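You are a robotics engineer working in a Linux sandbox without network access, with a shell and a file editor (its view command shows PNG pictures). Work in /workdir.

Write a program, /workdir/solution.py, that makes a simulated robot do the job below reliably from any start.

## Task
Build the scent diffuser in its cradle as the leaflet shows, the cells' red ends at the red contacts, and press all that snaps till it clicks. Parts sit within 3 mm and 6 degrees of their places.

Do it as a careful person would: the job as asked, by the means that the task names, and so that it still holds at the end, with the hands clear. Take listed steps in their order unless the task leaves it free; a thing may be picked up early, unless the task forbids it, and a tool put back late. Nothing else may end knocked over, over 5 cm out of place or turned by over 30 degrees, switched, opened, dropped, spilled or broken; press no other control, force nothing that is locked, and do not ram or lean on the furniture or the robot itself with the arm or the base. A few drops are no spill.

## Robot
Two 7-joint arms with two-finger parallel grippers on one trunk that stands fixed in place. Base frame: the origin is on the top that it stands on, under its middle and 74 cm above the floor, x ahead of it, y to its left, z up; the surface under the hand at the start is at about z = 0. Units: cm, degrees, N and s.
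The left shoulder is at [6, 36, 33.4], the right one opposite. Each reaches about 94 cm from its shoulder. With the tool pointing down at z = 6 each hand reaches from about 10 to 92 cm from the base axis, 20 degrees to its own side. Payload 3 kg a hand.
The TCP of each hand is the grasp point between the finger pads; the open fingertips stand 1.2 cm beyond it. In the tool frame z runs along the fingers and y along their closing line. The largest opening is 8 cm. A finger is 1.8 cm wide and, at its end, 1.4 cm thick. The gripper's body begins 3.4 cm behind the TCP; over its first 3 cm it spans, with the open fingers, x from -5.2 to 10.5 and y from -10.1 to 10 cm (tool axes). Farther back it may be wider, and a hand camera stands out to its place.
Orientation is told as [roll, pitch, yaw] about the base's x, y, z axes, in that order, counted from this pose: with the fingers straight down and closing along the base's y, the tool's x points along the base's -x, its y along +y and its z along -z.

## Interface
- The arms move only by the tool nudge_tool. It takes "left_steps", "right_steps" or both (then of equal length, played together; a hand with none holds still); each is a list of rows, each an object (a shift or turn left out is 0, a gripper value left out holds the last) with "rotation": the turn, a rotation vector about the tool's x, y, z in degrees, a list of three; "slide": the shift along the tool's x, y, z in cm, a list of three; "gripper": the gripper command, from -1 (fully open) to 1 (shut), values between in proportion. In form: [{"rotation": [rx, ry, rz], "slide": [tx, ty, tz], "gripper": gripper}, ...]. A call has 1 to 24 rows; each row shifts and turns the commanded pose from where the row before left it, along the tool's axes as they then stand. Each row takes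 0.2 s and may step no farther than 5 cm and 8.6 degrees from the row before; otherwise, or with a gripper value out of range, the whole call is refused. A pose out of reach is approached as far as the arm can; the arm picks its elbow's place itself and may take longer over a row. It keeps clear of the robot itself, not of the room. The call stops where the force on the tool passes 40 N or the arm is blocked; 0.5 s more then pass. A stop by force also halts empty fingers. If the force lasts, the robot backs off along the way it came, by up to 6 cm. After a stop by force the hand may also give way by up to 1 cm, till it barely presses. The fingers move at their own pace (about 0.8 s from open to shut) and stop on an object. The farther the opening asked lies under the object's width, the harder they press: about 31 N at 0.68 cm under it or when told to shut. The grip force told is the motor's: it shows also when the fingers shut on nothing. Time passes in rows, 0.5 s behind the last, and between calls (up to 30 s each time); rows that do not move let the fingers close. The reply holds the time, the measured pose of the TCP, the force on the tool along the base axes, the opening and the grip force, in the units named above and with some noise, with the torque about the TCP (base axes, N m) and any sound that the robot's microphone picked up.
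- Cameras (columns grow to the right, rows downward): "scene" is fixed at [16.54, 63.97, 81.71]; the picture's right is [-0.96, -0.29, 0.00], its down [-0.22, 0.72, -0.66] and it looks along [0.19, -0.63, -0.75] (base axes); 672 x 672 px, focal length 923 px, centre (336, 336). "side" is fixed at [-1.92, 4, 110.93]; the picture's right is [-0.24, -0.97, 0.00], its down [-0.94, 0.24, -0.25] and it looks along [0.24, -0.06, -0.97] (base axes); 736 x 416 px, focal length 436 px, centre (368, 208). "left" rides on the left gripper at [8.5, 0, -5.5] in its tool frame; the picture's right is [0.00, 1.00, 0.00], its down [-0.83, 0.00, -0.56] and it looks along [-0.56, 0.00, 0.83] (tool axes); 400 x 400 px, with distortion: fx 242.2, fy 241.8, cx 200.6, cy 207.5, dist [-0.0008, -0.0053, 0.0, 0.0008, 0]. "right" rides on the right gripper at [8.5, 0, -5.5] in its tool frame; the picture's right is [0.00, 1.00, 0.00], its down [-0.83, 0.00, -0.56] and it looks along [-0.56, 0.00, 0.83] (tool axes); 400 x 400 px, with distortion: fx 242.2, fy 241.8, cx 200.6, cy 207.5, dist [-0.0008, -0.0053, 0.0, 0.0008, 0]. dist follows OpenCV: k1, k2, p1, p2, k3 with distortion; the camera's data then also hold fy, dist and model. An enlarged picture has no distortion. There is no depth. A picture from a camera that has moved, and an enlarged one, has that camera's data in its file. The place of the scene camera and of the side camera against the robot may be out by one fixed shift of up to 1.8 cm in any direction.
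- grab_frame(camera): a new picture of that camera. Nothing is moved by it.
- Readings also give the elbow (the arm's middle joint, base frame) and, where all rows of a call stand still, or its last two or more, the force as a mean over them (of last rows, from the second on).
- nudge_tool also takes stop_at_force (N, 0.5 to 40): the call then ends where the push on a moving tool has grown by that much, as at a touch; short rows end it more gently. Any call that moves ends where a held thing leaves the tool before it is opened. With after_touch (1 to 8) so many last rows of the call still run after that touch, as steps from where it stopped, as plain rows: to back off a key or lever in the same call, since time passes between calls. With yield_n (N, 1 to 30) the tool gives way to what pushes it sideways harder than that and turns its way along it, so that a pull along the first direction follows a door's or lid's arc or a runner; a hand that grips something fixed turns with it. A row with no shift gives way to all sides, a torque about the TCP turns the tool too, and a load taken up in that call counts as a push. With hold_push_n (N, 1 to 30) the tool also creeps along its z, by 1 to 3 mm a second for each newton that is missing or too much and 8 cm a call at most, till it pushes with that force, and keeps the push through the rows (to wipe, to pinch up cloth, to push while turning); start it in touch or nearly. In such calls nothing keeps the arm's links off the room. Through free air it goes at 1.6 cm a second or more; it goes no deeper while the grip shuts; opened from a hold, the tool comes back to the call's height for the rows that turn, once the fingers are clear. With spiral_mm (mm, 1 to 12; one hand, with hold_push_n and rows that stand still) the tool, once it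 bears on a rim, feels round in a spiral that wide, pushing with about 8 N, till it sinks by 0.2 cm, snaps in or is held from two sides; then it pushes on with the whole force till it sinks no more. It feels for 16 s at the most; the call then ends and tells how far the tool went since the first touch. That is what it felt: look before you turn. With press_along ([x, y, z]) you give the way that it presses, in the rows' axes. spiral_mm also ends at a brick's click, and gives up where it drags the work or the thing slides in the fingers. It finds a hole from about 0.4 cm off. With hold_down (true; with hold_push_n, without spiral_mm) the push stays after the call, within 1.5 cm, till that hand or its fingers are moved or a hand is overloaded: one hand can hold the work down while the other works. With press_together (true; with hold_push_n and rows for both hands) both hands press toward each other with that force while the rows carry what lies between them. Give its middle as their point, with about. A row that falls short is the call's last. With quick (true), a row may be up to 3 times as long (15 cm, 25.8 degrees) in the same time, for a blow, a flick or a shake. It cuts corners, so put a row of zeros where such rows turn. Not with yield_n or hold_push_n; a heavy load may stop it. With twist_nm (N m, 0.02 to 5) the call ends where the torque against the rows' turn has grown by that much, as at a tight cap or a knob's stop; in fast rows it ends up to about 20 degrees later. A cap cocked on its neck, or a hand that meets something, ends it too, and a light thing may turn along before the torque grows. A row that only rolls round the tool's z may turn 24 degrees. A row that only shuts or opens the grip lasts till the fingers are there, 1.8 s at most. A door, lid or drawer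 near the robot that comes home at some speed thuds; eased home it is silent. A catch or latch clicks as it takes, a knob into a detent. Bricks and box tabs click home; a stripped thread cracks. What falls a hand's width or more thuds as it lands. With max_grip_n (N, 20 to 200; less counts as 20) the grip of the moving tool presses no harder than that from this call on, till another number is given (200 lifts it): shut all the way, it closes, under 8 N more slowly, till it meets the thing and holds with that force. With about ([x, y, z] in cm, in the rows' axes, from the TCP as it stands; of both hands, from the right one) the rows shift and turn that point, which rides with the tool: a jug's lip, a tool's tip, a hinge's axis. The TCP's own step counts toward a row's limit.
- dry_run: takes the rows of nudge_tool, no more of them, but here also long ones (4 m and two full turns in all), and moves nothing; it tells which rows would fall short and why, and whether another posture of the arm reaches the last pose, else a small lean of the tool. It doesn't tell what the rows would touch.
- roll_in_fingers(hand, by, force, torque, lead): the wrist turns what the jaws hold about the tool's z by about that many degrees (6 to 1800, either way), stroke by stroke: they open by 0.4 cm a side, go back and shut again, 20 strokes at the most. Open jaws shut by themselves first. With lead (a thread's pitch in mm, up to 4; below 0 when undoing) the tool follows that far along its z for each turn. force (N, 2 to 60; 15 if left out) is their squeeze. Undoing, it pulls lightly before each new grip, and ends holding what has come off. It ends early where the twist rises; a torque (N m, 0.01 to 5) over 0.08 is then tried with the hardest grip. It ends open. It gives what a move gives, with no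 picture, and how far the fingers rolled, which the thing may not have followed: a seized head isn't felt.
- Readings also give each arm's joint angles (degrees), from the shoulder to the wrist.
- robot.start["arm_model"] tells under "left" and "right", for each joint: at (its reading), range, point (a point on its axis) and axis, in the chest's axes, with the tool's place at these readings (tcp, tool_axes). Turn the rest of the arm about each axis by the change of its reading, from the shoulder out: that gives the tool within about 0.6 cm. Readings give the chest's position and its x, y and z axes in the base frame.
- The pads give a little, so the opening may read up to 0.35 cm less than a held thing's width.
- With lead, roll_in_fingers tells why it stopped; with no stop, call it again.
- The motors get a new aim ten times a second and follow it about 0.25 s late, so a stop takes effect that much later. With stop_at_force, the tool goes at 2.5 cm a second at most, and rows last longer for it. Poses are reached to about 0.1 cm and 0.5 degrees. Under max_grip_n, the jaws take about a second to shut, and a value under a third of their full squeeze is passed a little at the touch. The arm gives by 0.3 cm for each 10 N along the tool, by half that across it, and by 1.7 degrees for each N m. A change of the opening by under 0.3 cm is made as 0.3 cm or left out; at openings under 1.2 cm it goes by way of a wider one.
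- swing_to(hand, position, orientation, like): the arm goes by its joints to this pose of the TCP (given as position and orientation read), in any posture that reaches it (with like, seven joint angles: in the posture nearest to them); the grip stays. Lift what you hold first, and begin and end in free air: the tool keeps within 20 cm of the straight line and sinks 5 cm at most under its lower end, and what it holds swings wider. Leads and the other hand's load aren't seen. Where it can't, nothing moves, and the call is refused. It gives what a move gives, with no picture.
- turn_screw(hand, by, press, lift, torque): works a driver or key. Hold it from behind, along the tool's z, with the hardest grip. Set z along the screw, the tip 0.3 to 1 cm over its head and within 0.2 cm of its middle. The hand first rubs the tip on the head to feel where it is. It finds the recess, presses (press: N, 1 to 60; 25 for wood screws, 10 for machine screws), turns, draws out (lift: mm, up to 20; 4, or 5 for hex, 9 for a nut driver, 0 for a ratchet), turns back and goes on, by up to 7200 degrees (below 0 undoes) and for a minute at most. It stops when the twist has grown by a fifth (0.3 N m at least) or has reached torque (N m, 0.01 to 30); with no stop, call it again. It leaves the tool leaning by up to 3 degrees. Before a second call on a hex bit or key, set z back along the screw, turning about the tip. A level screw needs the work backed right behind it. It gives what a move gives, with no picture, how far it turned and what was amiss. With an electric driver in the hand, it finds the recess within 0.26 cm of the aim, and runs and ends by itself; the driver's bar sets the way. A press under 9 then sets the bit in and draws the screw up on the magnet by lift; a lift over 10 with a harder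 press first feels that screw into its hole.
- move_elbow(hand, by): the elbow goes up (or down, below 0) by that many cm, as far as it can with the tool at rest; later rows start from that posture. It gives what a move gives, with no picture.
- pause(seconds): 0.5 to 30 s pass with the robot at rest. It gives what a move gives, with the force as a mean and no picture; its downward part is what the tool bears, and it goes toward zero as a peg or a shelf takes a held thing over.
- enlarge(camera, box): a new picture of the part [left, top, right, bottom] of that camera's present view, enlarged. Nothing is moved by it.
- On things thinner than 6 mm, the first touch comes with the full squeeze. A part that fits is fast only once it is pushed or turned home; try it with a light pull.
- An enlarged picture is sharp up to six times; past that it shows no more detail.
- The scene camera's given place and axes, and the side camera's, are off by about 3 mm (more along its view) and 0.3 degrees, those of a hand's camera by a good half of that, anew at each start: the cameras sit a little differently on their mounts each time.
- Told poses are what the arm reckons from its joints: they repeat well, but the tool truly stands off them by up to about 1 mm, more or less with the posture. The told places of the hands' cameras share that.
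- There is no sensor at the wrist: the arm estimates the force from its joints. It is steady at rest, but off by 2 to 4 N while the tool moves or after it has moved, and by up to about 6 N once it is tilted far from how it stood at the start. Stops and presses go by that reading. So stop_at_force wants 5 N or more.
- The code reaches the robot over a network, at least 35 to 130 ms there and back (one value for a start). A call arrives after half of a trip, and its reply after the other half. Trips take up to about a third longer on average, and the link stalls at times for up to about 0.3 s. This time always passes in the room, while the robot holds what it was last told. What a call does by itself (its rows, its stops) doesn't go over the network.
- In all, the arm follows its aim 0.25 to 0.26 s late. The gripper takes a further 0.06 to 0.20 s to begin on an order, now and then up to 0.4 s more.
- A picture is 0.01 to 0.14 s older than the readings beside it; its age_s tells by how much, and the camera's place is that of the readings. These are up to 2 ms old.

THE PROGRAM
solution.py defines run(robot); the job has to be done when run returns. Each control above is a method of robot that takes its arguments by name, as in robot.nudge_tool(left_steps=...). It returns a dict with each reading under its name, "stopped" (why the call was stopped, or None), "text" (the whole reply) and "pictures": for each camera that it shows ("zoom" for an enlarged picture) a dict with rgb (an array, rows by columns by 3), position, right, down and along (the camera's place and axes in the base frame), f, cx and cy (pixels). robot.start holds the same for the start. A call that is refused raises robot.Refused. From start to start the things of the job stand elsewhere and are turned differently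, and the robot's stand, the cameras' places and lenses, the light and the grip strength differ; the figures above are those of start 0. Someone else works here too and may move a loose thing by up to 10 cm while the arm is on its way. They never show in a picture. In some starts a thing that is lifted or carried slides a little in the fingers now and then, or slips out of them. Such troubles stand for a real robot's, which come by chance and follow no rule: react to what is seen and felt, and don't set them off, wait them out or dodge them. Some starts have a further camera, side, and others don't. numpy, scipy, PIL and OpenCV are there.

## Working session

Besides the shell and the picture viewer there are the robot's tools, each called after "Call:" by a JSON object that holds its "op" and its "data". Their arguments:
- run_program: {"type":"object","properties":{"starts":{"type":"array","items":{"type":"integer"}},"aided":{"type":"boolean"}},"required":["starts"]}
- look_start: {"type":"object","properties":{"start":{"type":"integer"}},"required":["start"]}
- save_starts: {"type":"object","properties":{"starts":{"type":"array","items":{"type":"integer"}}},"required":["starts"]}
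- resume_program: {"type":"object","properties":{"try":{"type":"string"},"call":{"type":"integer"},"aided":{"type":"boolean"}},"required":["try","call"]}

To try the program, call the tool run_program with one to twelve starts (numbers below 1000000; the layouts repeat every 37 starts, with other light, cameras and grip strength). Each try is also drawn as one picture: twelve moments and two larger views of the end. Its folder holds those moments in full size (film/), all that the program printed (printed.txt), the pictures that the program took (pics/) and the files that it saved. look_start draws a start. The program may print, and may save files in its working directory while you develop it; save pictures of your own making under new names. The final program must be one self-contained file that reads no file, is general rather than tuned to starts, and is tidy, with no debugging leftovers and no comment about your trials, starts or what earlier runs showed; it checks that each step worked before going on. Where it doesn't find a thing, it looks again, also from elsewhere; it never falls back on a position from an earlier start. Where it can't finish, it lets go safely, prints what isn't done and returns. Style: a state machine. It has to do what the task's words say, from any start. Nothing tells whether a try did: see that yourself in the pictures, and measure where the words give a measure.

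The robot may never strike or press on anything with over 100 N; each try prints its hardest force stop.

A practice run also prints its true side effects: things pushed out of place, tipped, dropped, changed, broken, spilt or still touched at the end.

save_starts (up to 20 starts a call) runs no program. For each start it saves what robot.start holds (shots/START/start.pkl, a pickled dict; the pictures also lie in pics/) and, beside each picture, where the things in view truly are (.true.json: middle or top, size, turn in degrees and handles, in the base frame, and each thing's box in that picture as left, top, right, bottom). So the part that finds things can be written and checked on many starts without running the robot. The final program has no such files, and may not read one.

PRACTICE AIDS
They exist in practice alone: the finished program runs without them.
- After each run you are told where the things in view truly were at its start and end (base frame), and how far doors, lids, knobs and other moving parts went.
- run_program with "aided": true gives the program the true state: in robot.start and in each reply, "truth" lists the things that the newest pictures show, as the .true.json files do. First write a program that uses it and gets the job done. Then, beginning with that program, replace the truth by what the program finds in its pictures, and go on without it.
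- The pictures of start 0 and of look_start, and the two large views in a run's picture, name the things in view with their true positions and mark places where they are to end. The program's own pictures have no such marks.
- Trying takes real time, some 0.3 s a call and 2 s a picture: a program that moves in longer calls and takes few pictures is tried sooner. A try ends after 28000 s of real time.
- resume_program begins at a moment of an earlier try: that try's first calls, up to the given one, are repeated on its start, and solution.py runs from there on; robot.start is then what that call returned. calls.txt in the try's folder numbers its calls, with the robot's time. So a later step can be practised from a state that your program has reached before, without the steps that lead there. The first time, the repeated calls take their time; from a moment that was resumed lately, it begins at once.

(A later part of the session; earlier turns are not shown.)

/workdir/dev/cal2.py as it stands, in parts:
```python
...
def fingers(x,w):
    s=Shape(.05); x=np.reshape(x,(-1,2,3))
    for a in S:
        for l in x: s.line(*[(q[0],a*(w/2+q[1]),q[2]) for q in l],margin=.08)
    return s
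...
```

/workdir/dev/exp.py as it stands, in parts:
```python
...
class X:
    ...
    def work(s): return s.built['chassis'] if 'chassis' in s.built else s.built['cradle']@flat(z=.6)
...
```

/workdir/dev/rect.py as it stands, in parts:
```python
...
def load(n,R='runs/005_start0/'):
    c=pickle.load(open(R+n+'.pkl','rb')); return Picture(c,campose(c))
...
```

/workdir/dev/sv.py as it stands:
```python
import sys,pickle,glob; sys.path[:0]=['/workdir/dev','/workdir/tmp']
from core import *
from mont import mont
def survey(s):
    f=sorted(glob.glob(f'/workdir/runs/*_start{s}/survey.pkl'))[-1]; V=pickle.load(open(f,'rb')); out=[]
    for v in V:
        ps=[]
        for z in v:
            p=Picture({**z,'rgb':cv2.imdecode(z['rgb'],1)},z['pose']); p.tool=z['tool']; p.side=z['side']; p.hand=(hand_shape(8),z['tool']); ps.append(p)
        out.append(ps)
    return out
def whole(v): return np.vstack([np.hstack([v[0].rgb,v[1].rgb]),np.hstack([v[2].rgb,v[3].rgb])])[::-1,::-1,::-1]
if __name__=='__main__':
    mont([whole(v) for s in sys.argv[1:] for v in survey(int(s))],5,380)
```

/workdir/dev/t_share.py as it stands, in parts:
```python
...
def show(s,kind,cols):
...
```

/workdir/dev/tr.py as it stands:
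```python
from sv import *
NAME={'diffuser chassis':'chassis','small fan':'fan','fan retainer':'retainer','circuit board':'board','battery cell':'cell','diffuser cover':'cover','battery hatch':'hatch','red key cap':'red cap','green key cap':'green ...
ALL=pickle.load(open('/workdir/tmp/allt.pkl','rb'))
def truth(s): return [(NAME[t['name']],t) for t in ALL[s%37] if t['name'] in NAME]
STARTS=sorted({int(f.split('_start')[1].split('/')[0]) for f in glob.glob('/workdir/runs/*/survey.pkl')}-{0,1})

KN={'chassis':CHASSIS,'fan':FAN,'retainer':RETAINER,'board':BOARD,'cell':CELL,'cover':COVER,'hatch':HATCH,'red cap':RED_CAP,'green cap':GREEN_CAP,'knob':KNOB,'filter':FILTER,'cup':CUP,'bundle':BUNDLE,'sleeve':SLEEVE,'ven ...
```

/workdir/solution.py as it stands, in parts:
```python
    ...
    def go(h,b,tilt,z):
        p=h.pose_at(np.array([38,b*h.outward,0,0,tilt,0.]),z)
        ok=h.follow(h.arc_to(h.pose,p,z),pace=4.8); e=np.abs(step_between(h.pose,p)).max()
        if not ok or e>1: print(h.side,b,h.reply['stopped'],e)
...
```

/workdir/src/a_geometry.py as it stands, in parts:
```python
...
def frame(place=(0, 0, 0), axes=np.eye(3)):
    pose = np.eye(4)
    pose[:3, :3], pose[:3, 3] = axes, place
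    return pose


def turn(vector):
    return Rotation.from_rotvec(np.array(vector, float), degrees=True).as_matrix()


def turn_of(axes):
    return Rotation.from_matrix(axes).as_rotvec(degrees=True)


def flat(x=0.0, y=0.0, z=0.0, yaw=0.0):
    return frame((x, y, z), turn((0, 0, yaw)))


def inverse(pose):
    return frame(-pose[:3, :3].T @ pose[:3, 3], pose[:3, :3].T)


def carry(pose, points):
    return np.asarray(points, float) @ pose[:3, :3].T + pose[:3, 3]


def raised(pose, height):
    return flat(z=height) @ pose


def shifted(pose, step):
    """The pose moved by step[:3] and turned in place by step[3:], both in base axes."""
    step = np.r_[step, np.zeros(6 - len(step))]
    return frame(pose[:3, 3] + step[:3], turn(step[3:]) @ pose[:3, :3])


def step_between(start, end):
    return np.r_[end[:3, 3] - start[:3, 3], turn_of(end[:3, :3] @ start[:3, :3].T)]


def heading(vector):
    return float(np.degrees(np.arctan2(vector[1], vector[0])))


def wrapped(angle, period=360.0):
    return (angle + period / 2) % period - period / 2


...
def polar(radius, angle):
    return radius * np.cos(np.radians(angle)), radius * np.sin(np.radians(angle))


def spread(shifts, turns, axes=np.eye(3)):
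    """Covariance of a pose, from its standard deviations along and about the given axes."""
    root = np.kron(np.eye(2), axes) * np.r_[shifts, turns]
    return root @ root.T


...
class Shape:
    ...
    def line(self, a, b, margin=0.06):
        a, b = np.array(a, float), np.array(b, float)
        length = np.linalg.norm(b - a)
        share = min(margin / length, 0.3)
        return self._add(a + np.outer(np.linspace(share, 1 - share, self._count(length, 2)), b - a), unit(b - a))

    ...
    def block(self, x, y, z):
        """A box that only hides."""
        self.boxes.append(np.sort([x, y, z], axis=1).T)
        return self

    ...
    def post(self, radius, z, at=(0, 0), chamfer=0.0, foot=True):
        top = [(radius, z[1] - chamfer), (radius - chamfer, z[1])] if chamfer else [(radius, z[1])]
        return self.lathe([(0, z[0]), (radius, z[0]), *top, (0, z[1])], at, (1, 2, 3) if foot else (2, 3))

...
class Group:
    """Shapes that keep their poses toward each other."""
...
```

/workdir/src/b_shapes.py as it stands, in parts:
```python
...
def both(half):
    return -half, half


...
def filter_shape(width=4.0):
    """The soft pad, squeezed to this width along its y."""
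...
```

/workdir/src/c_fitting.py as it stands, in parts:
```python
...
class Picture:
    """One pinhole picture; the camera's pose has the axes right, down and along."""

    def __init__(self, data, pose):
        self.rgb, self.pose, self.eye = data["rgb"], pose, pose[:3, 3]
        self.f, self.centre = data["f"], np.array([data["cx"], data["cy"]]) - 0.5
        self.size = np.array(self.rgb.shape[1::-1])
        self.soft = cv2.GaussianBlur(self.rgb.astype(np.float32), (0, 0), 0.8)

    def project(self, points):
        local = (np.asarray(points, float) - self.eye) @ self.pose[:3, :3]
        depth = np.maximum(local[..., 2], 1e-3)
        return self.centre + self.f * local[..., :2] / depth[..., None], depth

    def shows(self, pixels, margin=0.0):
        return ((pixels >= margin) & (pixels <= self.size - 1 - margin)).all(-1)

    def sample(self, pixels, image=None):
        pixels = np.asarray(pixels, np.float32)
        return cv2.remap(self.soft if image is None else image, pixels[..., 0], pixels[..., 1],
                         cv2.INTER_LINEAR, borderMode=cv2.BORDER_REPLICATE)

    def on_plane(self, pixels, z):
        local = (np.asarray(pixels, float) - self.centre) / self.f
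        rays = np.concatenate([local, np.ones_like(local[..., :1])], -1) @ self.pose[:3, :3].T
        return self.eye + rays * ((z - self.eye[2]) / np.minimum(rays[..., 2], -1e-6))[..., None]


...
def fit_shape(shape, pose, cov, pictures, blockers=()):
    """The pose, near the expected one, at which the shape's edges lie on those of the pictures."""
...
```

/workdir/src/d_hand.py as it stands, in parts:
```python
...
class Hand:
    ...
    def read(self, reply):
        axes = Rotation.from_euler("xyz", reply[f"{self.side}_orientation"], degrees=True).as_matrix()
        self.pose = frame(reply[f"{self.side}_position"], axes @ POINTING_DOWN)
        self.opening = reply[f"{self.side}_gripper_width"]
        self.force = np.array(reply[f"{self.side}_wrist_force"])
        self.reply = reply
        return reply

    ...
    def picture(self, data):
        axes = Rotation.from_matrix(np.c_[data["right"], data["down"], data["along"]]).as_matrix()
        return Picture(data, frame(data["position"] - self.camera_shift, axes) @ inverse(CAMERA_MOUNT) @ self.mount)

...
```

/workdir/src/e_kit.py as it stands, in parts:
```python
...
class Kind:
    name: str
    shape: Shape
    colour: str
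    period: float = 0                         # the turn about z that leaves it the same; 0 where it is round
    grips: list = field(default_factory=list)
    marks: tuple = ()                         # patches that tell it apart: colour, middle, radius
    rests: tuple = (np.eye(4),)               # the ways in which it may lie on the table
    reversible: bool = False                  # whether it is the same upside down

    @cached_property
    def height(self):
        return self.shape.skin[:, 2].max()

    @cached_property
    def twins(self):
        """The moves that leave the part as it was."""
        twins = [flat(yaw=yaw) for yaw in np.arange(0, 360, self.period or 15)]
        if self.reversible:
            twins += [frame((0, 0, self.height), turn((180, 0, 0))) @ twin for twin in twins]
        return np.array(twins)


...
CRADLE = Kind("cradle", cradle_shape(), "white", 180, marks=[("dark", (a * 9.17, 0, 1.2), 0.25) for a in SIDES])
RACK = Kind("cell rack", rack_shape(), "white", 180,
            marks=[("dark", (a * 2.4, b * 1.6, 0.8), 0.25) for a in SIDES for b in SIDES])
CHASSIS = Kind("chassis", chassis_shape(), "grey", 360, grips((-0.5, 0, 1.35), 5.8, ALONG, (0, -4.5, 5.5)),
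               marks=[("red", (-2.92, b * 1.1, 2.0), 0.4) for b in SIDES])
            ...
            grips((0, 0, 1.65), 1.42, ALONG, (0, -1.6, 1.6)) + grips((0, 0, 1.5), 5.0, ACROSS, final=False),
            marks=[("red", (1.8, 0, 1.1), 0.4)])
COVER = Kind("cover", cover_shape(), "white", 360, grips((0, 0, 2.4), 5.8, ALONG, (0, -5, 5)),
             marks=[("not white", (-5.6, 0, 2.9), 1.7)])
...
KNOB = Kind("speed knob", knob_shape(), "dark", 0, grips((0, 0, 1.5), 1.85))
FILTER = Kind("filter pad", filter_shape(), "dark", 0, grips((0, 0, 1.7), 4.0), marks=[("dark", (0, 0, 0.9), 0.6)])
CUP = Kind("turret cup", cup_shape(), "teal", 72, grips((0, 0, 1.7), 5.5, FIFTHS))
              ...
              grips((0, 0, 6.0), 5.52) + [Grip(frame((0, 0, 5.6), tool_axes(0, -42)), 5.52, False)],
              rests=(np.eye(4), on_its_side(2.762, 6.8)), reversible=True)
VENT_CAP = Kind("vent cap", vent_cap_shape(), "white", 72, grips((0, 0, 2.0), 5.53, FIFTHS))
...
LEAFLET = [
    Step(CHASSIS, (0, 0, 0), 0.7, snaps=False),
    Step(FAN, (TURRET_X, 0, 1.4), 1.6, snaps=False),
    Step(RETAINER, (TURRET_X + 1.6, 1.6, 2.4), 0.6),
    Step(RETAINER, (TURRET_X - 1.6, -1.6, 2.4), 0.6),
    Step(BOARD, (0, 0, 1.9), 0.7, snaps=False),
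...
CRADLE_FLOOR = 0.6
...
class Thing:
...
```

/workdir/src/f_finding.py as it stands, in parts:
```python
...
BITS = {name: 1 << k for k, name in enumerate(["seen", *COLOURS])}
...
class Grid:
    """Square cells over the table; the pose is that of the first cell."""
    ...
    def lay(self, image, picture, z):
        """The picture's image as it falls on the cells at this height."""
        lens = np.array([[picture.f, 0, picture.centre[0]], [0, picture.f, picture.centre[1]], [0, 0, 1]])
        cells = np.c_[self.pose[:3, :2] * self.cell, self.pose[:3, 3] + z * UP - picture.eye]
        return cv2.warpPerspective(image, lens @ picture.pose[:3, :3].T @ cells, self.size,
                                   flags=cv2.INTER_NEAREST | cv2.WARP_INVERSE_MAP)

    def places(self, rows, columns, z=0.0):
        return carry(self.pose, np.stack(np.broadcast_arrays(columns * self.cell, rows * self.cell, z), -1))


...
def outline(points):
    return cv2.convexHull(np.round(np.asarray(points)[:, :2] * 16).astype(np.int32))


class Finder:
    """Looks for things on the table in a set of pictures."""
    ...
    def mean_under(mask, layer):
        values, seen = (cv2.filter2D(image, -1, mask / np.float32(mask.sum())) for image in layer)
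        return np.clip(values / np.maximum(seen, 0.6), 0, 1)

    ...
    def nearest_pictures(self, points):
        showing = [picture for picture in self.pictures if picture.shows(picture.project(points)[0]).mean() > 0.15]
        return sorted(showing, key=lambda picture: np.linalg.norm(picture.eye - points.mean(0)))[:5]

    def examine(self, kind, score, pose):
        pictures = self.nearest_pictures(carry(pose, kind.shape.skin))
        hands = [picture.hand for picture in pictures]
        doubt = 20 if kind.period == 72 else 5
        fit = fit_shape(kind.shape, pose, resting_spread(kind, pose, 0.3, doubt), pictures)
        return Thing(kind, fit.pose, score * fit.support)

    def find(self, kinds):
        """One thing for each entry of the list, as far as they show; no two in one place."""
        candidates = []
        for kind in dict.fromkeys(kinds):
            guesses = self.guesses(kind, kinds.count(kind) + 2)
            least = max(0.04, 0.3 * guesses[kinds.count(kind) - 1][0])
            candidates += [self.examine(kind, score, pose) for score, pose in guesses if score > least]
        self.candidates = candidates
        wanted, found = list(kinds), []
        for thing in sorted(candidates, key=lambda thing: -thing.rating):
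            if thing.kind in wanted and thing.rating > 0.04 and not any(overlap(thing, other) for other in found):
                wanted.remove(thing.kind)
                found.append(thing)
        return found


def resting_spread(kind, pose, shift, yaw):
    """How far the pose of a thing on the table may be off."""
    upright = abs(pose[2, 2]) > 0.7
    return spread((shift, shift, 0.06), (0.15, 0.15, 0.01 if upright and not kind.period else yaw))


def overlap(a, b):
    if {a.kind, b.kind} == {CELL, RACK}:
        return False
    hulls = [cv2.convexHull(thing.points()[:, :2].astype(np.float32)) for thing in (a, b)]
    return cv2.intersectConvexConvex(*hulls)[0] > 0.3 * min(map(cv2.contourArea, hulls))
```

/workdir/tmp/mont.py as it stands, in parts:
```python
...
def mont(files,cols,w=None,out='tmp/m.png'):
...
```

View /workdir/tmp/m.png

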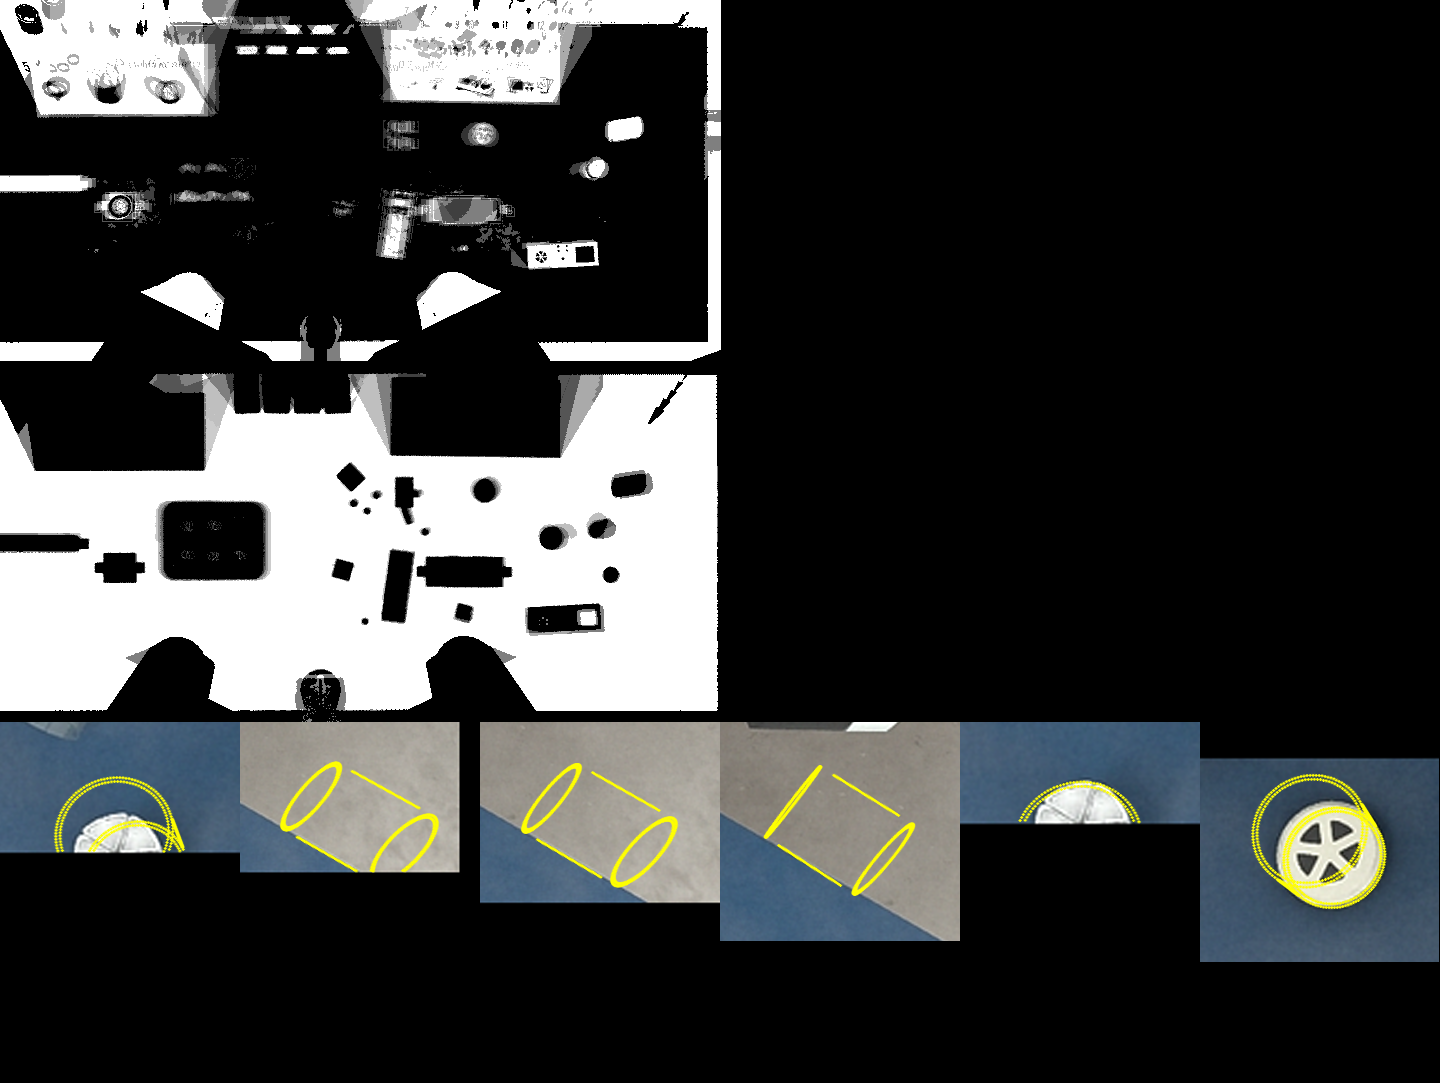

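```bash
cd /workdir && python - <<'E'
p='src/f_finding.py'; s=open(p).read()
s=s.replace("(cv2.filter2D(image, -1, mask / np.float32(mask.sum())) for image in layer)","(cv2.filter2D(image, -1, mask / np.float32(mask.sum()), borderType=cv2.BORDER_CONSTANT)\n                        for image in layer)")
s=s.replace("kinds.count(kind) + 2","kinds.count(kind) + 3")
s=s.replace("        hands = [picture.hand for picture in pictures]\n","")
open(p,'w').write(s)
E
cat > dev/t_find2.py <<'E'
from t_find import *
from multiprocessing import Pool
cv2.setNumThreads(1)
with Pool(2) as P: R=P.map(test,[int(a) for a in sys.argv[1:]] or STARTS)
rows=[r.split('\n') for r in R]
print([r[0] for r in rows])
import re
for i in range(1,len(rows[0])):
    print(rows[0][i][:10],end=' ')
    for r in rows:
        a,b=r[i].split('others'); own=re.findall(r'\[(\d\.\d\d)',a); oth=max(b.split() or ['0.00'])
        e=max(map(float,re.findall(r' e(\d+\.\d\d)',a) or [0])); an=max(map(abs,map(float,re.findall(r' a(-?\d+)',a) or [0])))
        print(f"{min(own or ['----'])[1:]}/{oth[1:]}{'!%.1f'%e if e>.4 else ''}{'@%d'%an if an>4 else ''}".ljust(12),end='')
    print()
E
OMP_NUM_THREADS=1 OPENBLAS_NUM_THREADS=1 python dev/t_find2.py
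```

```text
['== 40 29s found 19', '== 45 29s found 19', '== 47 30s found 19', '== 49 29s found 19', '== 52 29s found 19', '== 57 30s found 19', '== 58 30s found 19', '== 60 30s found 19', '== 65 26s found 19', '== 66 29s found 19']
cradle     .34/.08     .42/.07     .36/.07     .29/.08     .40/.04     .50/.08     .37/.07     .42/.08     .44/.11     .36/.07     
cell rack  .28/.06     .37/.05     .36/.06     .26/.06     .36/.07     .13/.08     .13/.06     .17/.05     .38/.06     .32/.05     
chassis    .20/.07     .27/.08     .28/.07     .27/.09     .29/.10     .25/.08     .25/.09     .31/.09     .17/.07     .23/.08     
fan        .32/.00     .38/.00     .35/.00     .29/.00     .35/.00     .33/.00     .32/.00     .36/.00     .40/.00     .33/.00     
fan retain .40/.00     .44/.12     .50/.09     .49/.12     .46/.10     .53/.13     .48/.12     .51/.11     .37/.07     .41/.12     
circuit bo .22/.00     .28/.00     .24/.00     .18/.00     .17/.00     .19/.00     .12/.00     .29/.00     .25/.00     .23/.00     
cell       .28/.00     .36/.00     .31/.00     .31/.00     .31/.00     .10/.06     .12/.06     .06/.08     .35/.00     .26/.00     
cover      .35/.18     .42/.17     .32/.14     .41/.15     .41/.15     .38/.14     .39/.17     .39/.14     .45/.16     .37/.16     
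battery ha .32/.18     .64/.23     .47/.11     .22/.17     .65/.16     .58/.22     .52/.23     .58/.13     .49/.15     .52/.16     
red key ca .46/.16     .47/.19     .30/.17     .46/.17     .50/.18     .47/.13     .45/.17     .47/.16     .48/.20     .39/.13     
green key  .44/.10     .41/.11     .42/.10     .47/.10     .38/.11     .51/.12     .45/.00     .44/.11     .47/.11     .35/.10     
speed knob .37/.11     .37/.15     .35/.11     .35/.11     .40/.11     .40/.13     .32/.12     .37/.13     .38/.17     .31/.10     
filter pad .26/.13     .26/.17     .27/.15     .25/.09     .27/.13     .27/.15     .27/.13     .21/.14     .36/.15     .21/.10     
turret cup .22/.14@6   .34/.19     .18/.15@23  .23/.09@13  .24/.18@22  .33/.17     .32/.14@21  .23/.17@24  .25/.15@23  .25/.15     
tube bundl .25/.24     .34/.22     .26/.19     .37/.27     .31/.20     .24/.17     .39/.28     .36/.23     .39/.25     .35/.23     
clear slee .42/.20     .40/.19     .38/.20     .39/.22     .40/.21     .36/.19     .44/.20     .29/.21     .35/.22     .36/.22     
vent cap   .37/.14     .42/.15     .43/.14     .48/.13     .41/.16     .43/.17     .43/.17     .44/.09     .44/.16     .45/.15     
```

```bash
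cd /workdir && python - <<'E'
p='src/f_finding.py'; s=open(p).read()
a=s.index("    def examine("); b=s.index("    def find(")
s=s[:a]+'''    def examine(self, kind, score, pose):
        fit = fit_resting(kind, pose, 0.3, 5, self.nearest_pictures(carry(pose, kind.shape.skin)))
        return Thing(kind, fit.pose, score * fit.support)

'''+s[b:]
a=s.index("def resting_spread("); b=s.index("def overlap(")
s=s[:a]+'''def fit_resting(kind, pose, shift, yaw, pictures, blockers=()):
    """Fits a thing as lying flat on the table or, where that suits much better, as propped up on something."""
    rest = max(kind.rests, key=lambda rest: abs(rest[2, :3] @ pose[2, :3]))
    if rest[2, :3] @ pose[2, :3] < 0 and kind.reversible:
        pose = pose @ kind.twins[len(kind.twins) // 2]
    upright, along = rest[2, 2] > 0.9, (pose @ inverse(rest))[:3, 0]
    level = flat(*(pose @ inverse(rest))[:2, 3], 0, heading(along)) @ rest
    turns = np.arange(0, 72, 18) if kind.period == 72 and upright else [0]
    yaw = 7 if len(turns) > 1 else 0.01 if upright and not kind.period else yaw
    cov = spread((shift, shift, 0.06), (0.15, 0.15, yaw))
    best = max((fit_shape(kind.shape, level @ flat(yaw=by), cov, pictures, blockers) for by in turns), key=lambda fit: fit.support)
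    if kind.rolls and best.support < 0.75:
        cov = spread((shift, shift, 0.4), (0.01, 7, yaw), turn((0, 0, heading(along))))
        propped = fit_shape(kind.shape, pose if pose[2, 3] > 0.15 else raised(pose, 0.4), cov, pictures, blockers)
        if propped.support > best.support + 0.06:
            return propped
    return best


'''+s[b:]
s=s.replace("thing.rating > 0.04","thing.rating > 0.03")
open(p,'w').write(s)
p='src/e_kit.py'; s=open(p).read()
s=s.replace('''    reversible: bool = False                  # whether it is the same upside down
''','''    reversible: bool = False                  # whether it is the same upside down
    rolls: bool = False                       # whether it is round about its x, and may have rolled onto something
''')
s=s.replace('''marks=[("red", (1.8, 0, 1.1), 0.4)])''','''marks=[("red", (1.8, 0, 1.1), 0.4)], rolls=True)''')
open(p,'w').write(s)
E
python - <<'E'
import pickle,numpy as np
A=pickle.load(open('/workdir/tmp/allt.pkl','rb'))
L=[(min(np.hypot(t['centre'][0]-6,t['centre'][1]-y) for y in(36,-36)),s,t['name'],t['centre'][:2]) for s,a in A.items() for t in a]
for x in sorted(L)[:14]: print(round(x[0]),*x[1:])
print(sorted([(t['centre'][0],t['centre'][1],s,t['name'][:12]) for s,a in A.items() for t in a])[:10])
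E
```

```text
13 28 filter pad [13.2, -25.2]
13 20 small fan [19.4, -35.8]
14 28 battery hatch [19.4, 32.8]
14 24 diffuser chassis [11.3, 23.0]
15 29 circuit board [15.1, 24.6]
15 2 turret cup [20.5, -34.4]
15 14 turret cup [19.7, -30.7]
15 15 turret cup [19.6, -42.4]
15 34 diffuser chassis [19.7, 29.7]
15 8 circuit board [18.5, 45.0]
15 25 fan retainer [18.1, 26.4]
16 26 speed knob [20.1, -28.8]
16 30 diffuser cover [8.7, -20.2]
16 10 green key cap [20.2, -28.5]
[(3.6, 15.4, 2, 'battery hatc'), (8.2, 16.2, 30, 'red key cap'), (8.7, -20.2, 30, 'diffuser cov'), (8.9, -13.1, 18, 'turret cup'), (9.1, 15.3, 16, 'diffuser cha'), (9.4, 14.2, 22, 'diffuser cha'), (10.3, -16.5, 0, 'filter pad'), (11.0, -15.9, 31, 'diffuser cov'), (11.2, -15.2, 2, 'speed knob'), (11.3, 23.0, 24, 'diffuser cha')]
```

```bash
cd /workdir && df -h . | tail -1 && cat > src/d_hand.py <<'E'

# ----------------------------------------------------------------------------
# One arm with its gripper and camera
# ----------------------------------------------------------------------------

CAMERA_MOUNT = frame((8.5, 0, -5.5), turn((0, -34.216, 0)) @ turn((0, 0, 90)))
FINGERTIP, FINGER_WIDTH, WIDE_OPEN = 1.2, 1.8, 8.0
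FINGER_EDGES = [((0.872, 0.913, -0.499), (0.826, 0.924, 0.999)), ((0.85, 0.785, -0.501), (-0.85, 0.786, -0.492)),
                ((0.738, 0.101, 1.107), (0.748, 0.8, 1.122)), ((-0.858, 0.05, -0.481), (-0.865, 0.699, -0.495))]
CAMERA_BOX = np.array([(3.0, -2.2, -9.5), (10.6, 2.2, -4.5)])
WRIST_LENGTH, WRIST_OFFSET = 20.7, 8.8
EASY_POSTURE = [-65, -30, 0, 136, 0, 70, 0]


def finger_edges(opening):
    shape = Shape(0.05)
    for side, ends in itertools.product(SIDES, FINGER_EDGES):
        shape.line(*[(x, side * (opening / 2 + y), z) for x, y, z in ends], margin=0.08)
    return shape


def hand_shape(opening):
    """The gripper as boxes in the tool frame."""
    shape, gap = Shape(), opening / 2
    for side in SIDES:
        shape.block(both(FINGER_WIDTH / 2), (side * gap, side * (gap + 1.45)), (-0.6, FINGERTIP))
        shape.block(both(1.0), (side * (gap + 0.8), side * (gap + 2.1)), (-1.8, -0.6))
        shape.block(both(1.1), (side * (gap + 1.2), side * (gap + 2.65)), (-3.4, -1.8))
    shape.block(both(2.2), both(10.3), (-4.2, -3.4)).block(both(3.2), both(10.3), (-10.5, -4.2))
    shape.block((-5.2, -3.0), both(2.2), (-9.6, -5.4)).block(both(6.0), both(6.0), (-28.0, -10.5))
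    return shape


def hand_boxes(opening):
    return np.array(hand_shape(opening).boxes + [CAMERA_BOX])


def tool_axes(yaw, lean=0.0):
    """Fingers down, then leaned about their closing line; a lean above 0 lifts the camera."""
    return turn((0, 0, yaw)) @ turn((0, lean, 0)) @ POINTING_DOWN


def tool_yaw(pose):
    return heading(pose[:3, 1]) - 90


def rows_along(start, poses, pace, twist=8.0):
    rows = []
    for end in poses:
        step = step_between(start, end)
        count = int(np.ceil(max(np.linalg.norm(step[:3]) / pace, np.linalg.norm(step[3:]) / twist, 1e-3)))
        for k in range(count):
            axes = shifted(start, step * k / count)[:3, :3]
            rows.append({"slide": (step[:3] @ axes / count).tolist(), "rotation": (step[3:] @ axes / count).tolist()})
        start = end
    return rows


def apart(a, b):
    """Distance and angle between two poses."""
    return np.linalg.norm(step_between(a, b).reshape(2, 3), axis=1)


class Hand:
    def __init__(self, robot, side):
        self.robot, self.side, self.mount = robot, side, CAMERA_MOUNT
        self.shoulder = np.array(robot.start["chest position"]) + robot.start["arm_model"][side]["point"][0]
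        self.outward = np.sign(self.shoulder[1])
        self.roll_middle = -45.0 * self.outward
        self.clicked, self.out_of_reach = False, []
        self.read(robot.start)
        self.lens = robot.start["pictures"][side]
        self.camera_shift = self.lens["position"] - (self.pose @ CAMERA_MOUNT)[:3, 3]

    def read(self, reply):
        axes = Rotation.from_euler("xyz", reply[f"{self.side}_orientation"], degrees=True).as_matrix()
        self.pose = frame(reply[f"{self.side}_position"], axes @ POINTING_DOWN)
        self.opening = reply[f"{self.side}_gripper_width"]
        self.clicked |= any(word in str(reply.get("heard")) for word in ("snap", "click"))
        self.reply = reply
        return reply

    # Moving

    def send(self, rows, **options):
        """Plays the rows; tells whether they all ran."""
        for first in range(0, len(rows), 24):
            if self.read(self.robot.nudge_tool(**{f"{self.side}_steps": rows[first:first + 24]}, **options))["stopped"]:
                return False
        return True

    def follow(self, poses, pace=4.0, **options):
        return self.send(rows_along(self.pose, poses, pace), **options)

    def reach(self, pose, pace=2.0, within=0.025):
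        """Goes to the pose and takes out what the joints' friction leaves."""
        for _ in range(4):
            if not self.follow([pose], pace):
                return False
            if (apart(self.pose, pose) < (within, 10 * within)).all():
                break
        return (apart(self.pose, pose) < (0.3, 2.0)).all()

    def rise(self, by, pace=1.5):
        return self.follow([raised(self.pose, by)], pace)

    def push(self, force, rows=6, **options):
        return self.send([{}] * rows, hold_push_n=force, **options)

    def open_to(self, opening, **options):
        return self.send([{"gripper": float(np.clip(1 - 2 * opening / WIDE_OPEN, -1, 1))}], **options)

    def rest(self, seconds=0.5):
        self.read(self.robot.pause(seconds=seconds))

    def lift_elbow(self):
        self.read(self.robot.move_elbow(hand=self.side, by=30))

    # Reach

    def can_follow(self, poses):
        rows = rows_along(self.pose, poses, 400, 170)
        return f"{self.side} hand would fall short" not in self.robot.dry_run(**{f"{self.side}_steps": rows})

    def strain(self, poses):
        """How near these tool poses are to the limits of the arm's reach and of the wrist's roll, which lie at 1."""
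        x, y, z, place = np.moveaxis(poses[..., :3, :], -1, 0)
        away = place - WRIST_LENGTH * z - self.shoulder
        ahead, aside, axial = ((away * axis).sum(-1) for axis in (x, y, z))
        distance = np.hypot(axial, np.hypot(ahead, aside) - WRIST_OFFSET)
        roll = wrapped(np.degrees(np.arctan2(-aside, -ahead)) - self.roll_middle)
        strain = np.maximum(np.abs(distance - 46.5) / 24.5, np.abs(roll) / 145)
        for pose in self.out_of_reach:
            near = np.linalg.norm(place[..., :2] - pose[:2, 3], axis=-1) < 4
            strain = strain + near * ((poses[..., :3, :3] * pose[:3, :3]).sum((-1, -2)) > 2.95)
        return strain

    def round_shoulder(self, pose):
        """Distance and bearing from the shoulder, height, the wrist's roll and the tool's lean."""
        away = pose[:2, 3] - self.shoulder[:2]
        roll = self.roll_middle + wrapped(tool_yaw(pose) - heading(away) - self.roll_middle)
        lean = turn_of(turn((0, 0, -tool_yaw(pose))) @ pose[:3, :3] @ POINTING_DOWN)
        return np.r_[np.linalg.norm(away), heading(away), pose[2, 3], roll, lean]

    def pose_at(self, distance, bearing, z, roll=0.0, *lean):
        axes = turn((0, 0, bearing + roll)) @ turn(lean or (0, 0, 0)) @ POINTING_DOWN
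        return frame((*(self.shoulder[:2] + polar(distance, bearing)), z), axes)

    def arc(self, a, b):
        """Poses that swing round the shoulder between two places told as by round_shoulder."""
        count = int(np.ceil(max(abs(b[1] - a[1]) / 15, abs(b[3] - a[3]) / 30, 1)))
        return [self.pose_at(*(a + (b - a) * share)) for share in np.linspace(0, 1, count + 1)[1:]]

    # Seeing

    def body(self):
        return hand_shape(self.opening), self.pose

    def enlarge(self, corner, side):
        box = [int(pixel) for pixel in (*corner, *np.add(corner, side))]
        data = self.robot.enlarge(camera=self.side, box=box)["pictures"]["zoom"]
        axes = Rotation.from_matrix(np.c_[data["right"], data["down"], data["along"]]).as_matrix()
        pose = frame(data["position"] - self.camera_shift, axes) @ inverse(CAMERA_MOUNT) @ self.mount
        return Picture(data, pose, self.body())

    def quarters(self):
        half = len(self.lens["rgb"]) // 2
        return [self.enlarge(corner, half) for corner in itertools.product((0, half), repeat=2)]

    def photograph(self, points, margin=0.3, tiles=2):
        """Enlarged pictures, at most tiles by tiles, of as many of the points as the camera sees."""
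        view = Picture(self.lens, self.pose @ self.mount, self.body())
        pixels, depth = view.project(points)
        seen = view.shows(pixels) & (depth > 2)
        if not seen.any():
            return []
        pixels, border = pixels[seen], margin * view.f / np.median(depth[seen])
        low, high = np.maximum(pixels.min(0) - border, 0), np.minimum(pixels.max(0) + border, view.size)
        side = int(np.ceil(max((high - low).max() / tiles, view.size[0] / 6)))
        if (high - low).max() < view.size[0] / 3.5:
            side = max(side, int(np.ceil((high - low).max())))
        counts = np.ceil((high - low) / side - 1e-6).astype(int)
        pictures = []
        for cell in itertools.product(*map(range, counts)):
            corner = np.clip(np.round((low + high) / 2 + (cell - counts / 2) * side), 0, view.size - side)
            if (np.abs(pixels - corner - side / 2) < side / 2 + border / 2).all(1).any():
                pictures.append(self.enlarge(corner, side))
        return pictures

    def calibrate(self):
        """Finds how the camera sits on its mount from where it sees the fingers."""
        edges, along = finger_edges(self.opening), self.pose[:3, :3] @ self.mount[:3, 2]
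        points = carry(self.pose, edges.points)
        pictures = [picture for side in SIDES for picture in self.photograph(points[side * edges.points[:, 1] > 0], 0.5, 1)]
        cov = spread([0.1] * 3, [0.12] * 3)
        cov[:3, :3] += np.outer(along, along) * 0.04
        fit = fit_shape(edges, self.pose, cov, pictures)
        if fit.support > 0.45:
            self.mount = inverse(fit.pose) @ self.pose @ self.mount
        return fit.support > 0.45
E
python - <<'E'
p='/workdir/src/c_fitting.py'; s=open(p).read()
s=s.replace('''    """One pinhole picture; the camera's pose has the axes right, down and along."""

    def __init__(self, data, pose):
        self.rgb, self.pose, self.eye = data["rgb"], pose, pose[:3, 3]
        self.f, self.centre = data["f"], np.array([data["cx"], data["cy"]]) - 0.5
        self.size = np.array(self.rgb.shape[1::-1])
        self.soft = cv2.GaussianBlur(self.rgb.astype(np.float32), (0, 0), 0.8)
''','''    """One pinhole picture from a hand; the camera's pose has the axes right, down and along."""

    def __init__(self, data, pose, hand):
        self.rgb, self.pose, self.eye, self.hand = data["rgb"], pose, pose[:3, 3], hand
        self.f, self.centre = data["f"], np.array([data["cx"], data["cy"]]) - 0.5
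        self.size = np.array(self.rgb.shape[1::-1])

    @cached_property
    def soft(self):
        return cv2.GaussianBlur(self.rgb.astype(np.float32), (0, 0), 0.8)
''')
open(p,'w').write(s)
p='/workdir/dev/sv.py'; s=open(p).read()
s=s.replace("},z['pose']);","},z['pose'],(hand_shape(8),z['tool']));")
open(p,'w').write(s)
p='/workdir/src/e_kit.py'; s=open(p).read()
s=s.replace('''    rolls: bool = False ''','''    squeeze: float = 0                        # the opening asked to hold it
    grip_force: float = 200
    rolls: bool = False ''')
s=s.replace('''marks=[("dark", (0, 0, 0.9), 0.6)])''','''marks=[("dark", (0, 0, 0.9), 0.6)],
              squeeze=3.35)''')
s=s.replace("reversible=True)","reversible=True, grip_force=20)")
open(p,'w').write(s)
E
cat > src/g_bench.py <<'E'

# ----------------------------------------------------------------------------
# Where everything is, and how much room the hand has
# ----------------------------------------------------------------------------

LEAFLET_SLOPE = 2.14
TRUNK = Shape().post(7.0, (0, 40), foot=False)


def run_sums(values, inside):
    """Along each row, the sum of the values since the row last was not inside."""
    total = np.cumsum(values, axis=1)
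    return total - np.maximum.accumulate(np.where(inside, 0, total), axis=1)


class Room:
    """The table, and as points whatever stands on or behind it besides the known things."""

    def __init__(self, finder, things, hands):
        self.finder = finder
        self.masks = [self.open_table(picture, bits, things) for picture, bits in zip(finder.pictures, finder.bits)]
        self.grid = self.table_grid()
        self.bare = self.seen_through(self.grid, 0)
        cells = self.grid.places(*np.indices(self.bare.shape))
        under_robot = np.any([np.linalg.norm(cells[..., :2] - hand.shoulder[:2], axis=2) < 24 for hand in hands], axis=0)
        heights = self.heights(ndimage.binary_opening(~self.bare & ~under_robot, np.ones((2, 2))))
        heights[:, -1] = 60
        lowest = ndimage.minimum_filter(heights, 3)
        layers = [cells[::2][((heights >= z) & (lowest <= z))[::2]] + z * UP for z in range(1, 61)]
        self.points = np.vstack([TRUNK.skin[::4], *layers])
        del self.finder, self.masks

    @staticmethod
    def open_table(picture, bits, things):
        mask = ((bits & BITS["table"]) > 0).astype(np.uint8)
        for thing in things:
            pixels, depth = picture.project(thing.points())
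            if depth.min() > 5:
                cv2.fillConvexPoly(mask, outline(pixels), 1, shift=4)
                cv2.polylines(mask, [outline(pixels)], True, 1, int(1.4 * picture.f / depth.mean()) + 1, shift=4)
        return mask

    def seen_through(self, grid, z):
        return np.any([grid.lay(mask, picture, z) for picture, mask in zip(self.finder.pictures, self.masks)], axis=0)

    def table_grid(self):
        """A grid over the table top whose rows run away from the robot."""
        wide = Grid(flat(-60, -160), (200, 320), 0.5)
        labels, _ = ndimage.label(ndimage.binary_opening(self.seen_through(wide, 0), iterations=3))
        table = wide.places(*np.nonzero(labels == np.bincount(labels[labels > 0]).argmax()))
        middle, size, angle = cv2.minAreaRect(table[:, :2].astype(np.float32))
        size = np.array(size[::-1] if round(angle / 90) % 2 else size) - 3
        return Grid(flat(*middle, 0, wrapped(angle, 90)) @ flat(*(-size / 2)), size, 0.5)

    def heights(self, solid):
        """A leaflet leans back from its foot, a carton rises straight; neither is where the table shows through."""
        behind = run_sums(solid, solid) * self.grid.cell
        brown = np.sum([self.grid.lay(bits & BITS["orange"], picture, 0) > 0
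                        for picture, bits in zip(self.finder.pictures, self.finder.bits)], axis=0) > 0
        carton = run_sums(brown & (behind < 2), solid) > 1
        limit = ndimage.maximum_filter(np.where(carton, np.inf, LEAFLET_SLOPE * behind), (3, 1))
        heights = np.zeros(solid.shape)
        for z in range(29):
            solid = solid & (limit > z) & ~self.seen_through(self.grid, z)
            heights += solid
        return heights


def gap_between(boxes, pose, points):
    """The least distance, up to 3 cm, of the points from the boxes that ride with the pose; below 0 inside one."""
    local = carry(inverse(pose), points)
    local = local[((local > boxes[:, 0].min(0) - 3) & (local < boxes[:, 1].max(0) + 3)).all(1)]
    outside = np.maximum(boxes[:, 0] - local[:, None], local[:, None] - boxes[:, 1])
    distance = np.linalg.norm(np.maximum(outside, 0), axis=2) + np.minimum(outside.max(2), 0)
    return float(distance.min(initial=3.0))


def lowest_corners(boxes, pose):
    return pose[2, 3] + (boxes * pose[2, :3]).min(1).sum(1)


class Bench:
    """The loose parts, the fixtures, and the work with what is built so far."""

    def __init__(self):
        self.room, self.work, self.loose, self.fixtures = None, None, [], []
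        self.built = [Thing(CRADLE, flat(z=-CRADLE_FLOOR))]

    def assembly(self):
        return Group(*(thing.body() for thing in self.built))

    def placed(self):
        return [Thing(thing.kind, self.work @ thing.pose) for thing in self.built]

    def surroundings(self, places, but=None):
        """What is near these places, for telling gaps: the room's points and those of the things."""
        things = [thing.points() for thing in self.placed() + self.fixtures + self.loose if thing is not but]
        low, high = np.min(places, axis=0)[:2] - 28, np.max(places, axis=0)[:2] + 28
        return Surroundings(*(points[((points[:, :2] > low) & (points[:, :2] < high)).all(1)]
                              for points in (self.room.points, np.vstack(things))))


@dataclass
class Surroundings:
    room: np.ndarray
    things: np.ndarray

    def gap(self, boxes, pose):
        """The room is known less exactly than the things, so it counts as nearer."""
        low = lowest_corners(boxes, pose).min() - 3
        room, things = (points[points[:, 2] > low] for points in (self.room, self.things))
        return min(gap_between(boxes, pose, room) - 0.5, gap_between(boxes, pose, things))
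E
cat > src/h_planning.py <<'E'

# ----------------------------------------------------------------------------
# Choosing grips, places and ways
# ----------------------------------------------------------------------------

FINGER_PLAY = 0.7       # how much wider than a part the fingers open round it
STAGING_COST = 5.0      # of putting a part down on the way and taking it anew
CARRYING_HEIGHT = 4.2   # of whatever is lowest on the hand
WAISTS = [(0, 99), (38, 99), (38, 62), (38, 54), (38, 46), (36, 38)]


@dataclass
class Pickup:
    cost: float
    hand: Hand
    thing: Thing
    twin: np.ndarray
    grip: Grip

    def tool(self):
        return self.thing.pose @ self.twin @ self.grip.pose


@dataclass
class Destination:
    cost: float = np.inf
    pose: np.ndarray = None   # on the table, or for a seat the twin of it
    seat: bool = False


def effort(hand, tools, lift=5.0):
    """The cost of working at these tool poses and above them."""
    strain = np.maximum(hand.strain(tools), hand.strain(raised(tools, lift)))
    return np.where(strain > 1, np.inf, strain ** 2 / 2 + 3 * strain ** 24)


def tightness(near, tool, opening, least=0.1):
    """The cost of having little room at this tool pose."""
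    boxes = hand_boxes(min(opening, WIDE_OPEN))
    corners = lowest_corners(boxes, tool)
    gap = near.gap(boxes, tool) - least
    if gap < 0 or corners.min() < 0.05 or corners[-5:].min() < 0.7:
        return np.inf
    return 0.4 * max(0, 2 - gap) ** 2 / 4 + 5 * max(0, 1 - gap / 0.4) ** 2


class Planner:
    """Plans one step of the leaflet for the bench as it is now."""

    def __init__(self, bench, hands, step):
        self.bench, self.hands, self.step, self.kind = bench, hands, step, step.kind
        self.seatings = {}

    def pickups(self, thing, final_only=False):
        """For each hand and grip the best way to take the thing."""
        near, own = self.bench.surroundings([thing.pose[:3, 3]], but=thing), thing.points()
        for hand, grip in itertools.product(self.hands, self.kind.grips):
            if final_only and not grip.final:
                continue
            tools = thing.pose @ self.kind.twins @ grip.pose
            costs = effort(hand, tools) + 4 * (1 + tools[:, 2, 2])
            costs[(np.abs(tools[:, 2, 1]) > 0.3) | (tools[:, 2, 2] > -0.55)] = np.inf
            for k in np.flatnonzero(np.isfinite(costs)):
                fits = gap_between(hand_boxes(grip.width + FINGER_PLAY)[-5:], tools[k], own) > 0.3
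                costs[k] += tightness(near, tools[k], grip.width + FINGER_PLAY) if fits else np.inf
            if np.isfinite(costs.min()):
                yield Pickup(costs.min(), hand, thing, self.kind.twins[costs.argmin()], grip)

    def seating(self, hand, grip):
        """The best twin of the seat for a part that is held so."""
        if (hand, grip) not in self.seatings:
            seat = raised(self.bench.work @ flat(*self.step.seat), self.step.let_go)
            twins = self.kind.twins[self.kind.twins[:, 2, 2] > 0]
            tools, near = seat @ twins @ grip.pose, self.bench.surroundings([seat[:3, 3]])
            costs = effort(hand, tools, self.step.depth + 4) + (0 if grip.final else np.inf)
            for k in np.flatnonzero(np.isfinite(costs)):
                costs[k] += tightness(near, tools[k], grip.width + FINGER_PLAY, least=-0.25) / 2
            self.seatings[hand, grip] = Destination(costs.min(), twins[costs.argmin()], True)
        return self.seatings[hand, grip]

    @cached_property
    def spots(self):
        """Free poses on the table, with a first guess of the cost of going on from each."""
        room = self.bench.room
        free = np.pad(room.bare[1:-1, 1:-1], 1)
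        for thing in self.bench.placed() + self.bench.fixtures + self.bench.loose:
            column, row, _ = np.round(carry(inverse(room.grid.pose), thing.points()) / room.grid.cell).astype(int).T
            free[row.clip(0, free.shape[0] - 1), column.clip(0, free.shape[1] - 1)] = False
        space = ndimage.distance_transform_edt(free) * room.grid.cell
        rows, columns = np.nonzero(space[::6, ::6] > 3)
        poses = np.array([flat(*place) for place in room.grid.places(6 * rows, 6 * columns)])
        poses = (poses[:, None] @ np.array([flat(yaw=yaw) for yaw in range(0, 360, 20)])).reshape(-1, 4, 4)
        skin = self.kind.shape.skin
        foot = np.c_[skin[::len(skin) // 40 + 1], np.ones(len(skin))[::len(skin) // 40 + 1]]
        under = (inverse(room.grid.pose) @ poses @ foot.T)[:, 1::-1] / room.grid.cell
        room_round = ndimage.map_coordinates(space, under.transpose(1, 0, 2), order=1).min(1)
        poses, room_round = poses[room_round > 2], room_round[room_round > 2]
        onward = np.full(len(poses), np.inf)
        for hand, grip in itertools.product(self.hands, self.kind.grips):
            if np.isfinite(self.seating(hand, grip).cost):
                for twin in self.kind.twins[self.kind.twins[:, 2, 2] > 0][::1 if self.kind.period else 3]:
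                    onward = np.minimum(onward, effort(hand, poses @ twin @ grip.pose) + self.seating(hand, grip).cost)
        return poses, onward + 3 / room_round

    def staging(self, hand, grip, origin):
        """The best place to put the part down so that it can be taken anew and seated."""
        poses, onward = self.spots
        costs = onward + effort(hand, poses @ grip.pose) + 0.015 * np.linalg.norm(poses[:, :3, 3] - origin, axis=1)
        best = Destination()
        for _ in range(40):
            k = costs.argmin()
            if STAGING_COST + costs[k] >= best.cost:
                break
            near = self.bench.surroundings([poses[k, :3, 3]])
            cost = STAGING_COST + costs[k] + tightness(near, poses[k] @ grip.pose, grip.width + 2, least=0.4)
            if cost < best.cost:
                again = [pickup.cost + self.seating(pickup.hand, pickup.grip).cost
                         for pickup in self.pickups(Thing(self.kind, poses[k]), final_only=True)]
                cost += max(0, min(again, default=np.inf) - onward[k])
                best = min(best, Destination(cost, poses[k]), key=lambda destination: destination.cost)
            costs[np.abs(poses - poses[k]).max((1, 2)) < 0.7] = np.inf
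        return best

    def destination(self, hand, grip, origin, ceiling=np.inf):
        seating = self.seating(hand, grip)
        if min(seating.cost, ceiling) < STAGING_COST + 1:
            return seating
        return min(seating, self.staging(hand, grip, origin), key=lambda destination: destination.cost)

    def best_pickup(self, at_work):
        options = [pickup for thing in self.bench.loose if thing.kind is self.kind for pickup in self.pickups(thing)]
        best, least = None, np.inf
        for pickup in sorted(options, key=lambda pickup: (not pickup.grip.final, pickup.cost)):
            cost = pickup.cost + 0.3 * (pickup.hand is not at_work)
            cost += self.destination(pickup.hand, pickup.grip, pickup.thing.pose[:3, 3], least - cost).cost
            if cost < least:
                best, least = pickup, cost
        return best


def ways(bench, hand, goal, boxes, floor):
    """Clear ways to the goal, the lowest first. Each is a list of legs: up, in, round the shoulder, out and down."""
    a, b = hand.round_shoulder(hand.pose), hand.round_shoulder(goal)
    near = bench.surroundings([pose[:3, 3] for pose in [hand.pose, *hand.arc(a, b)]])
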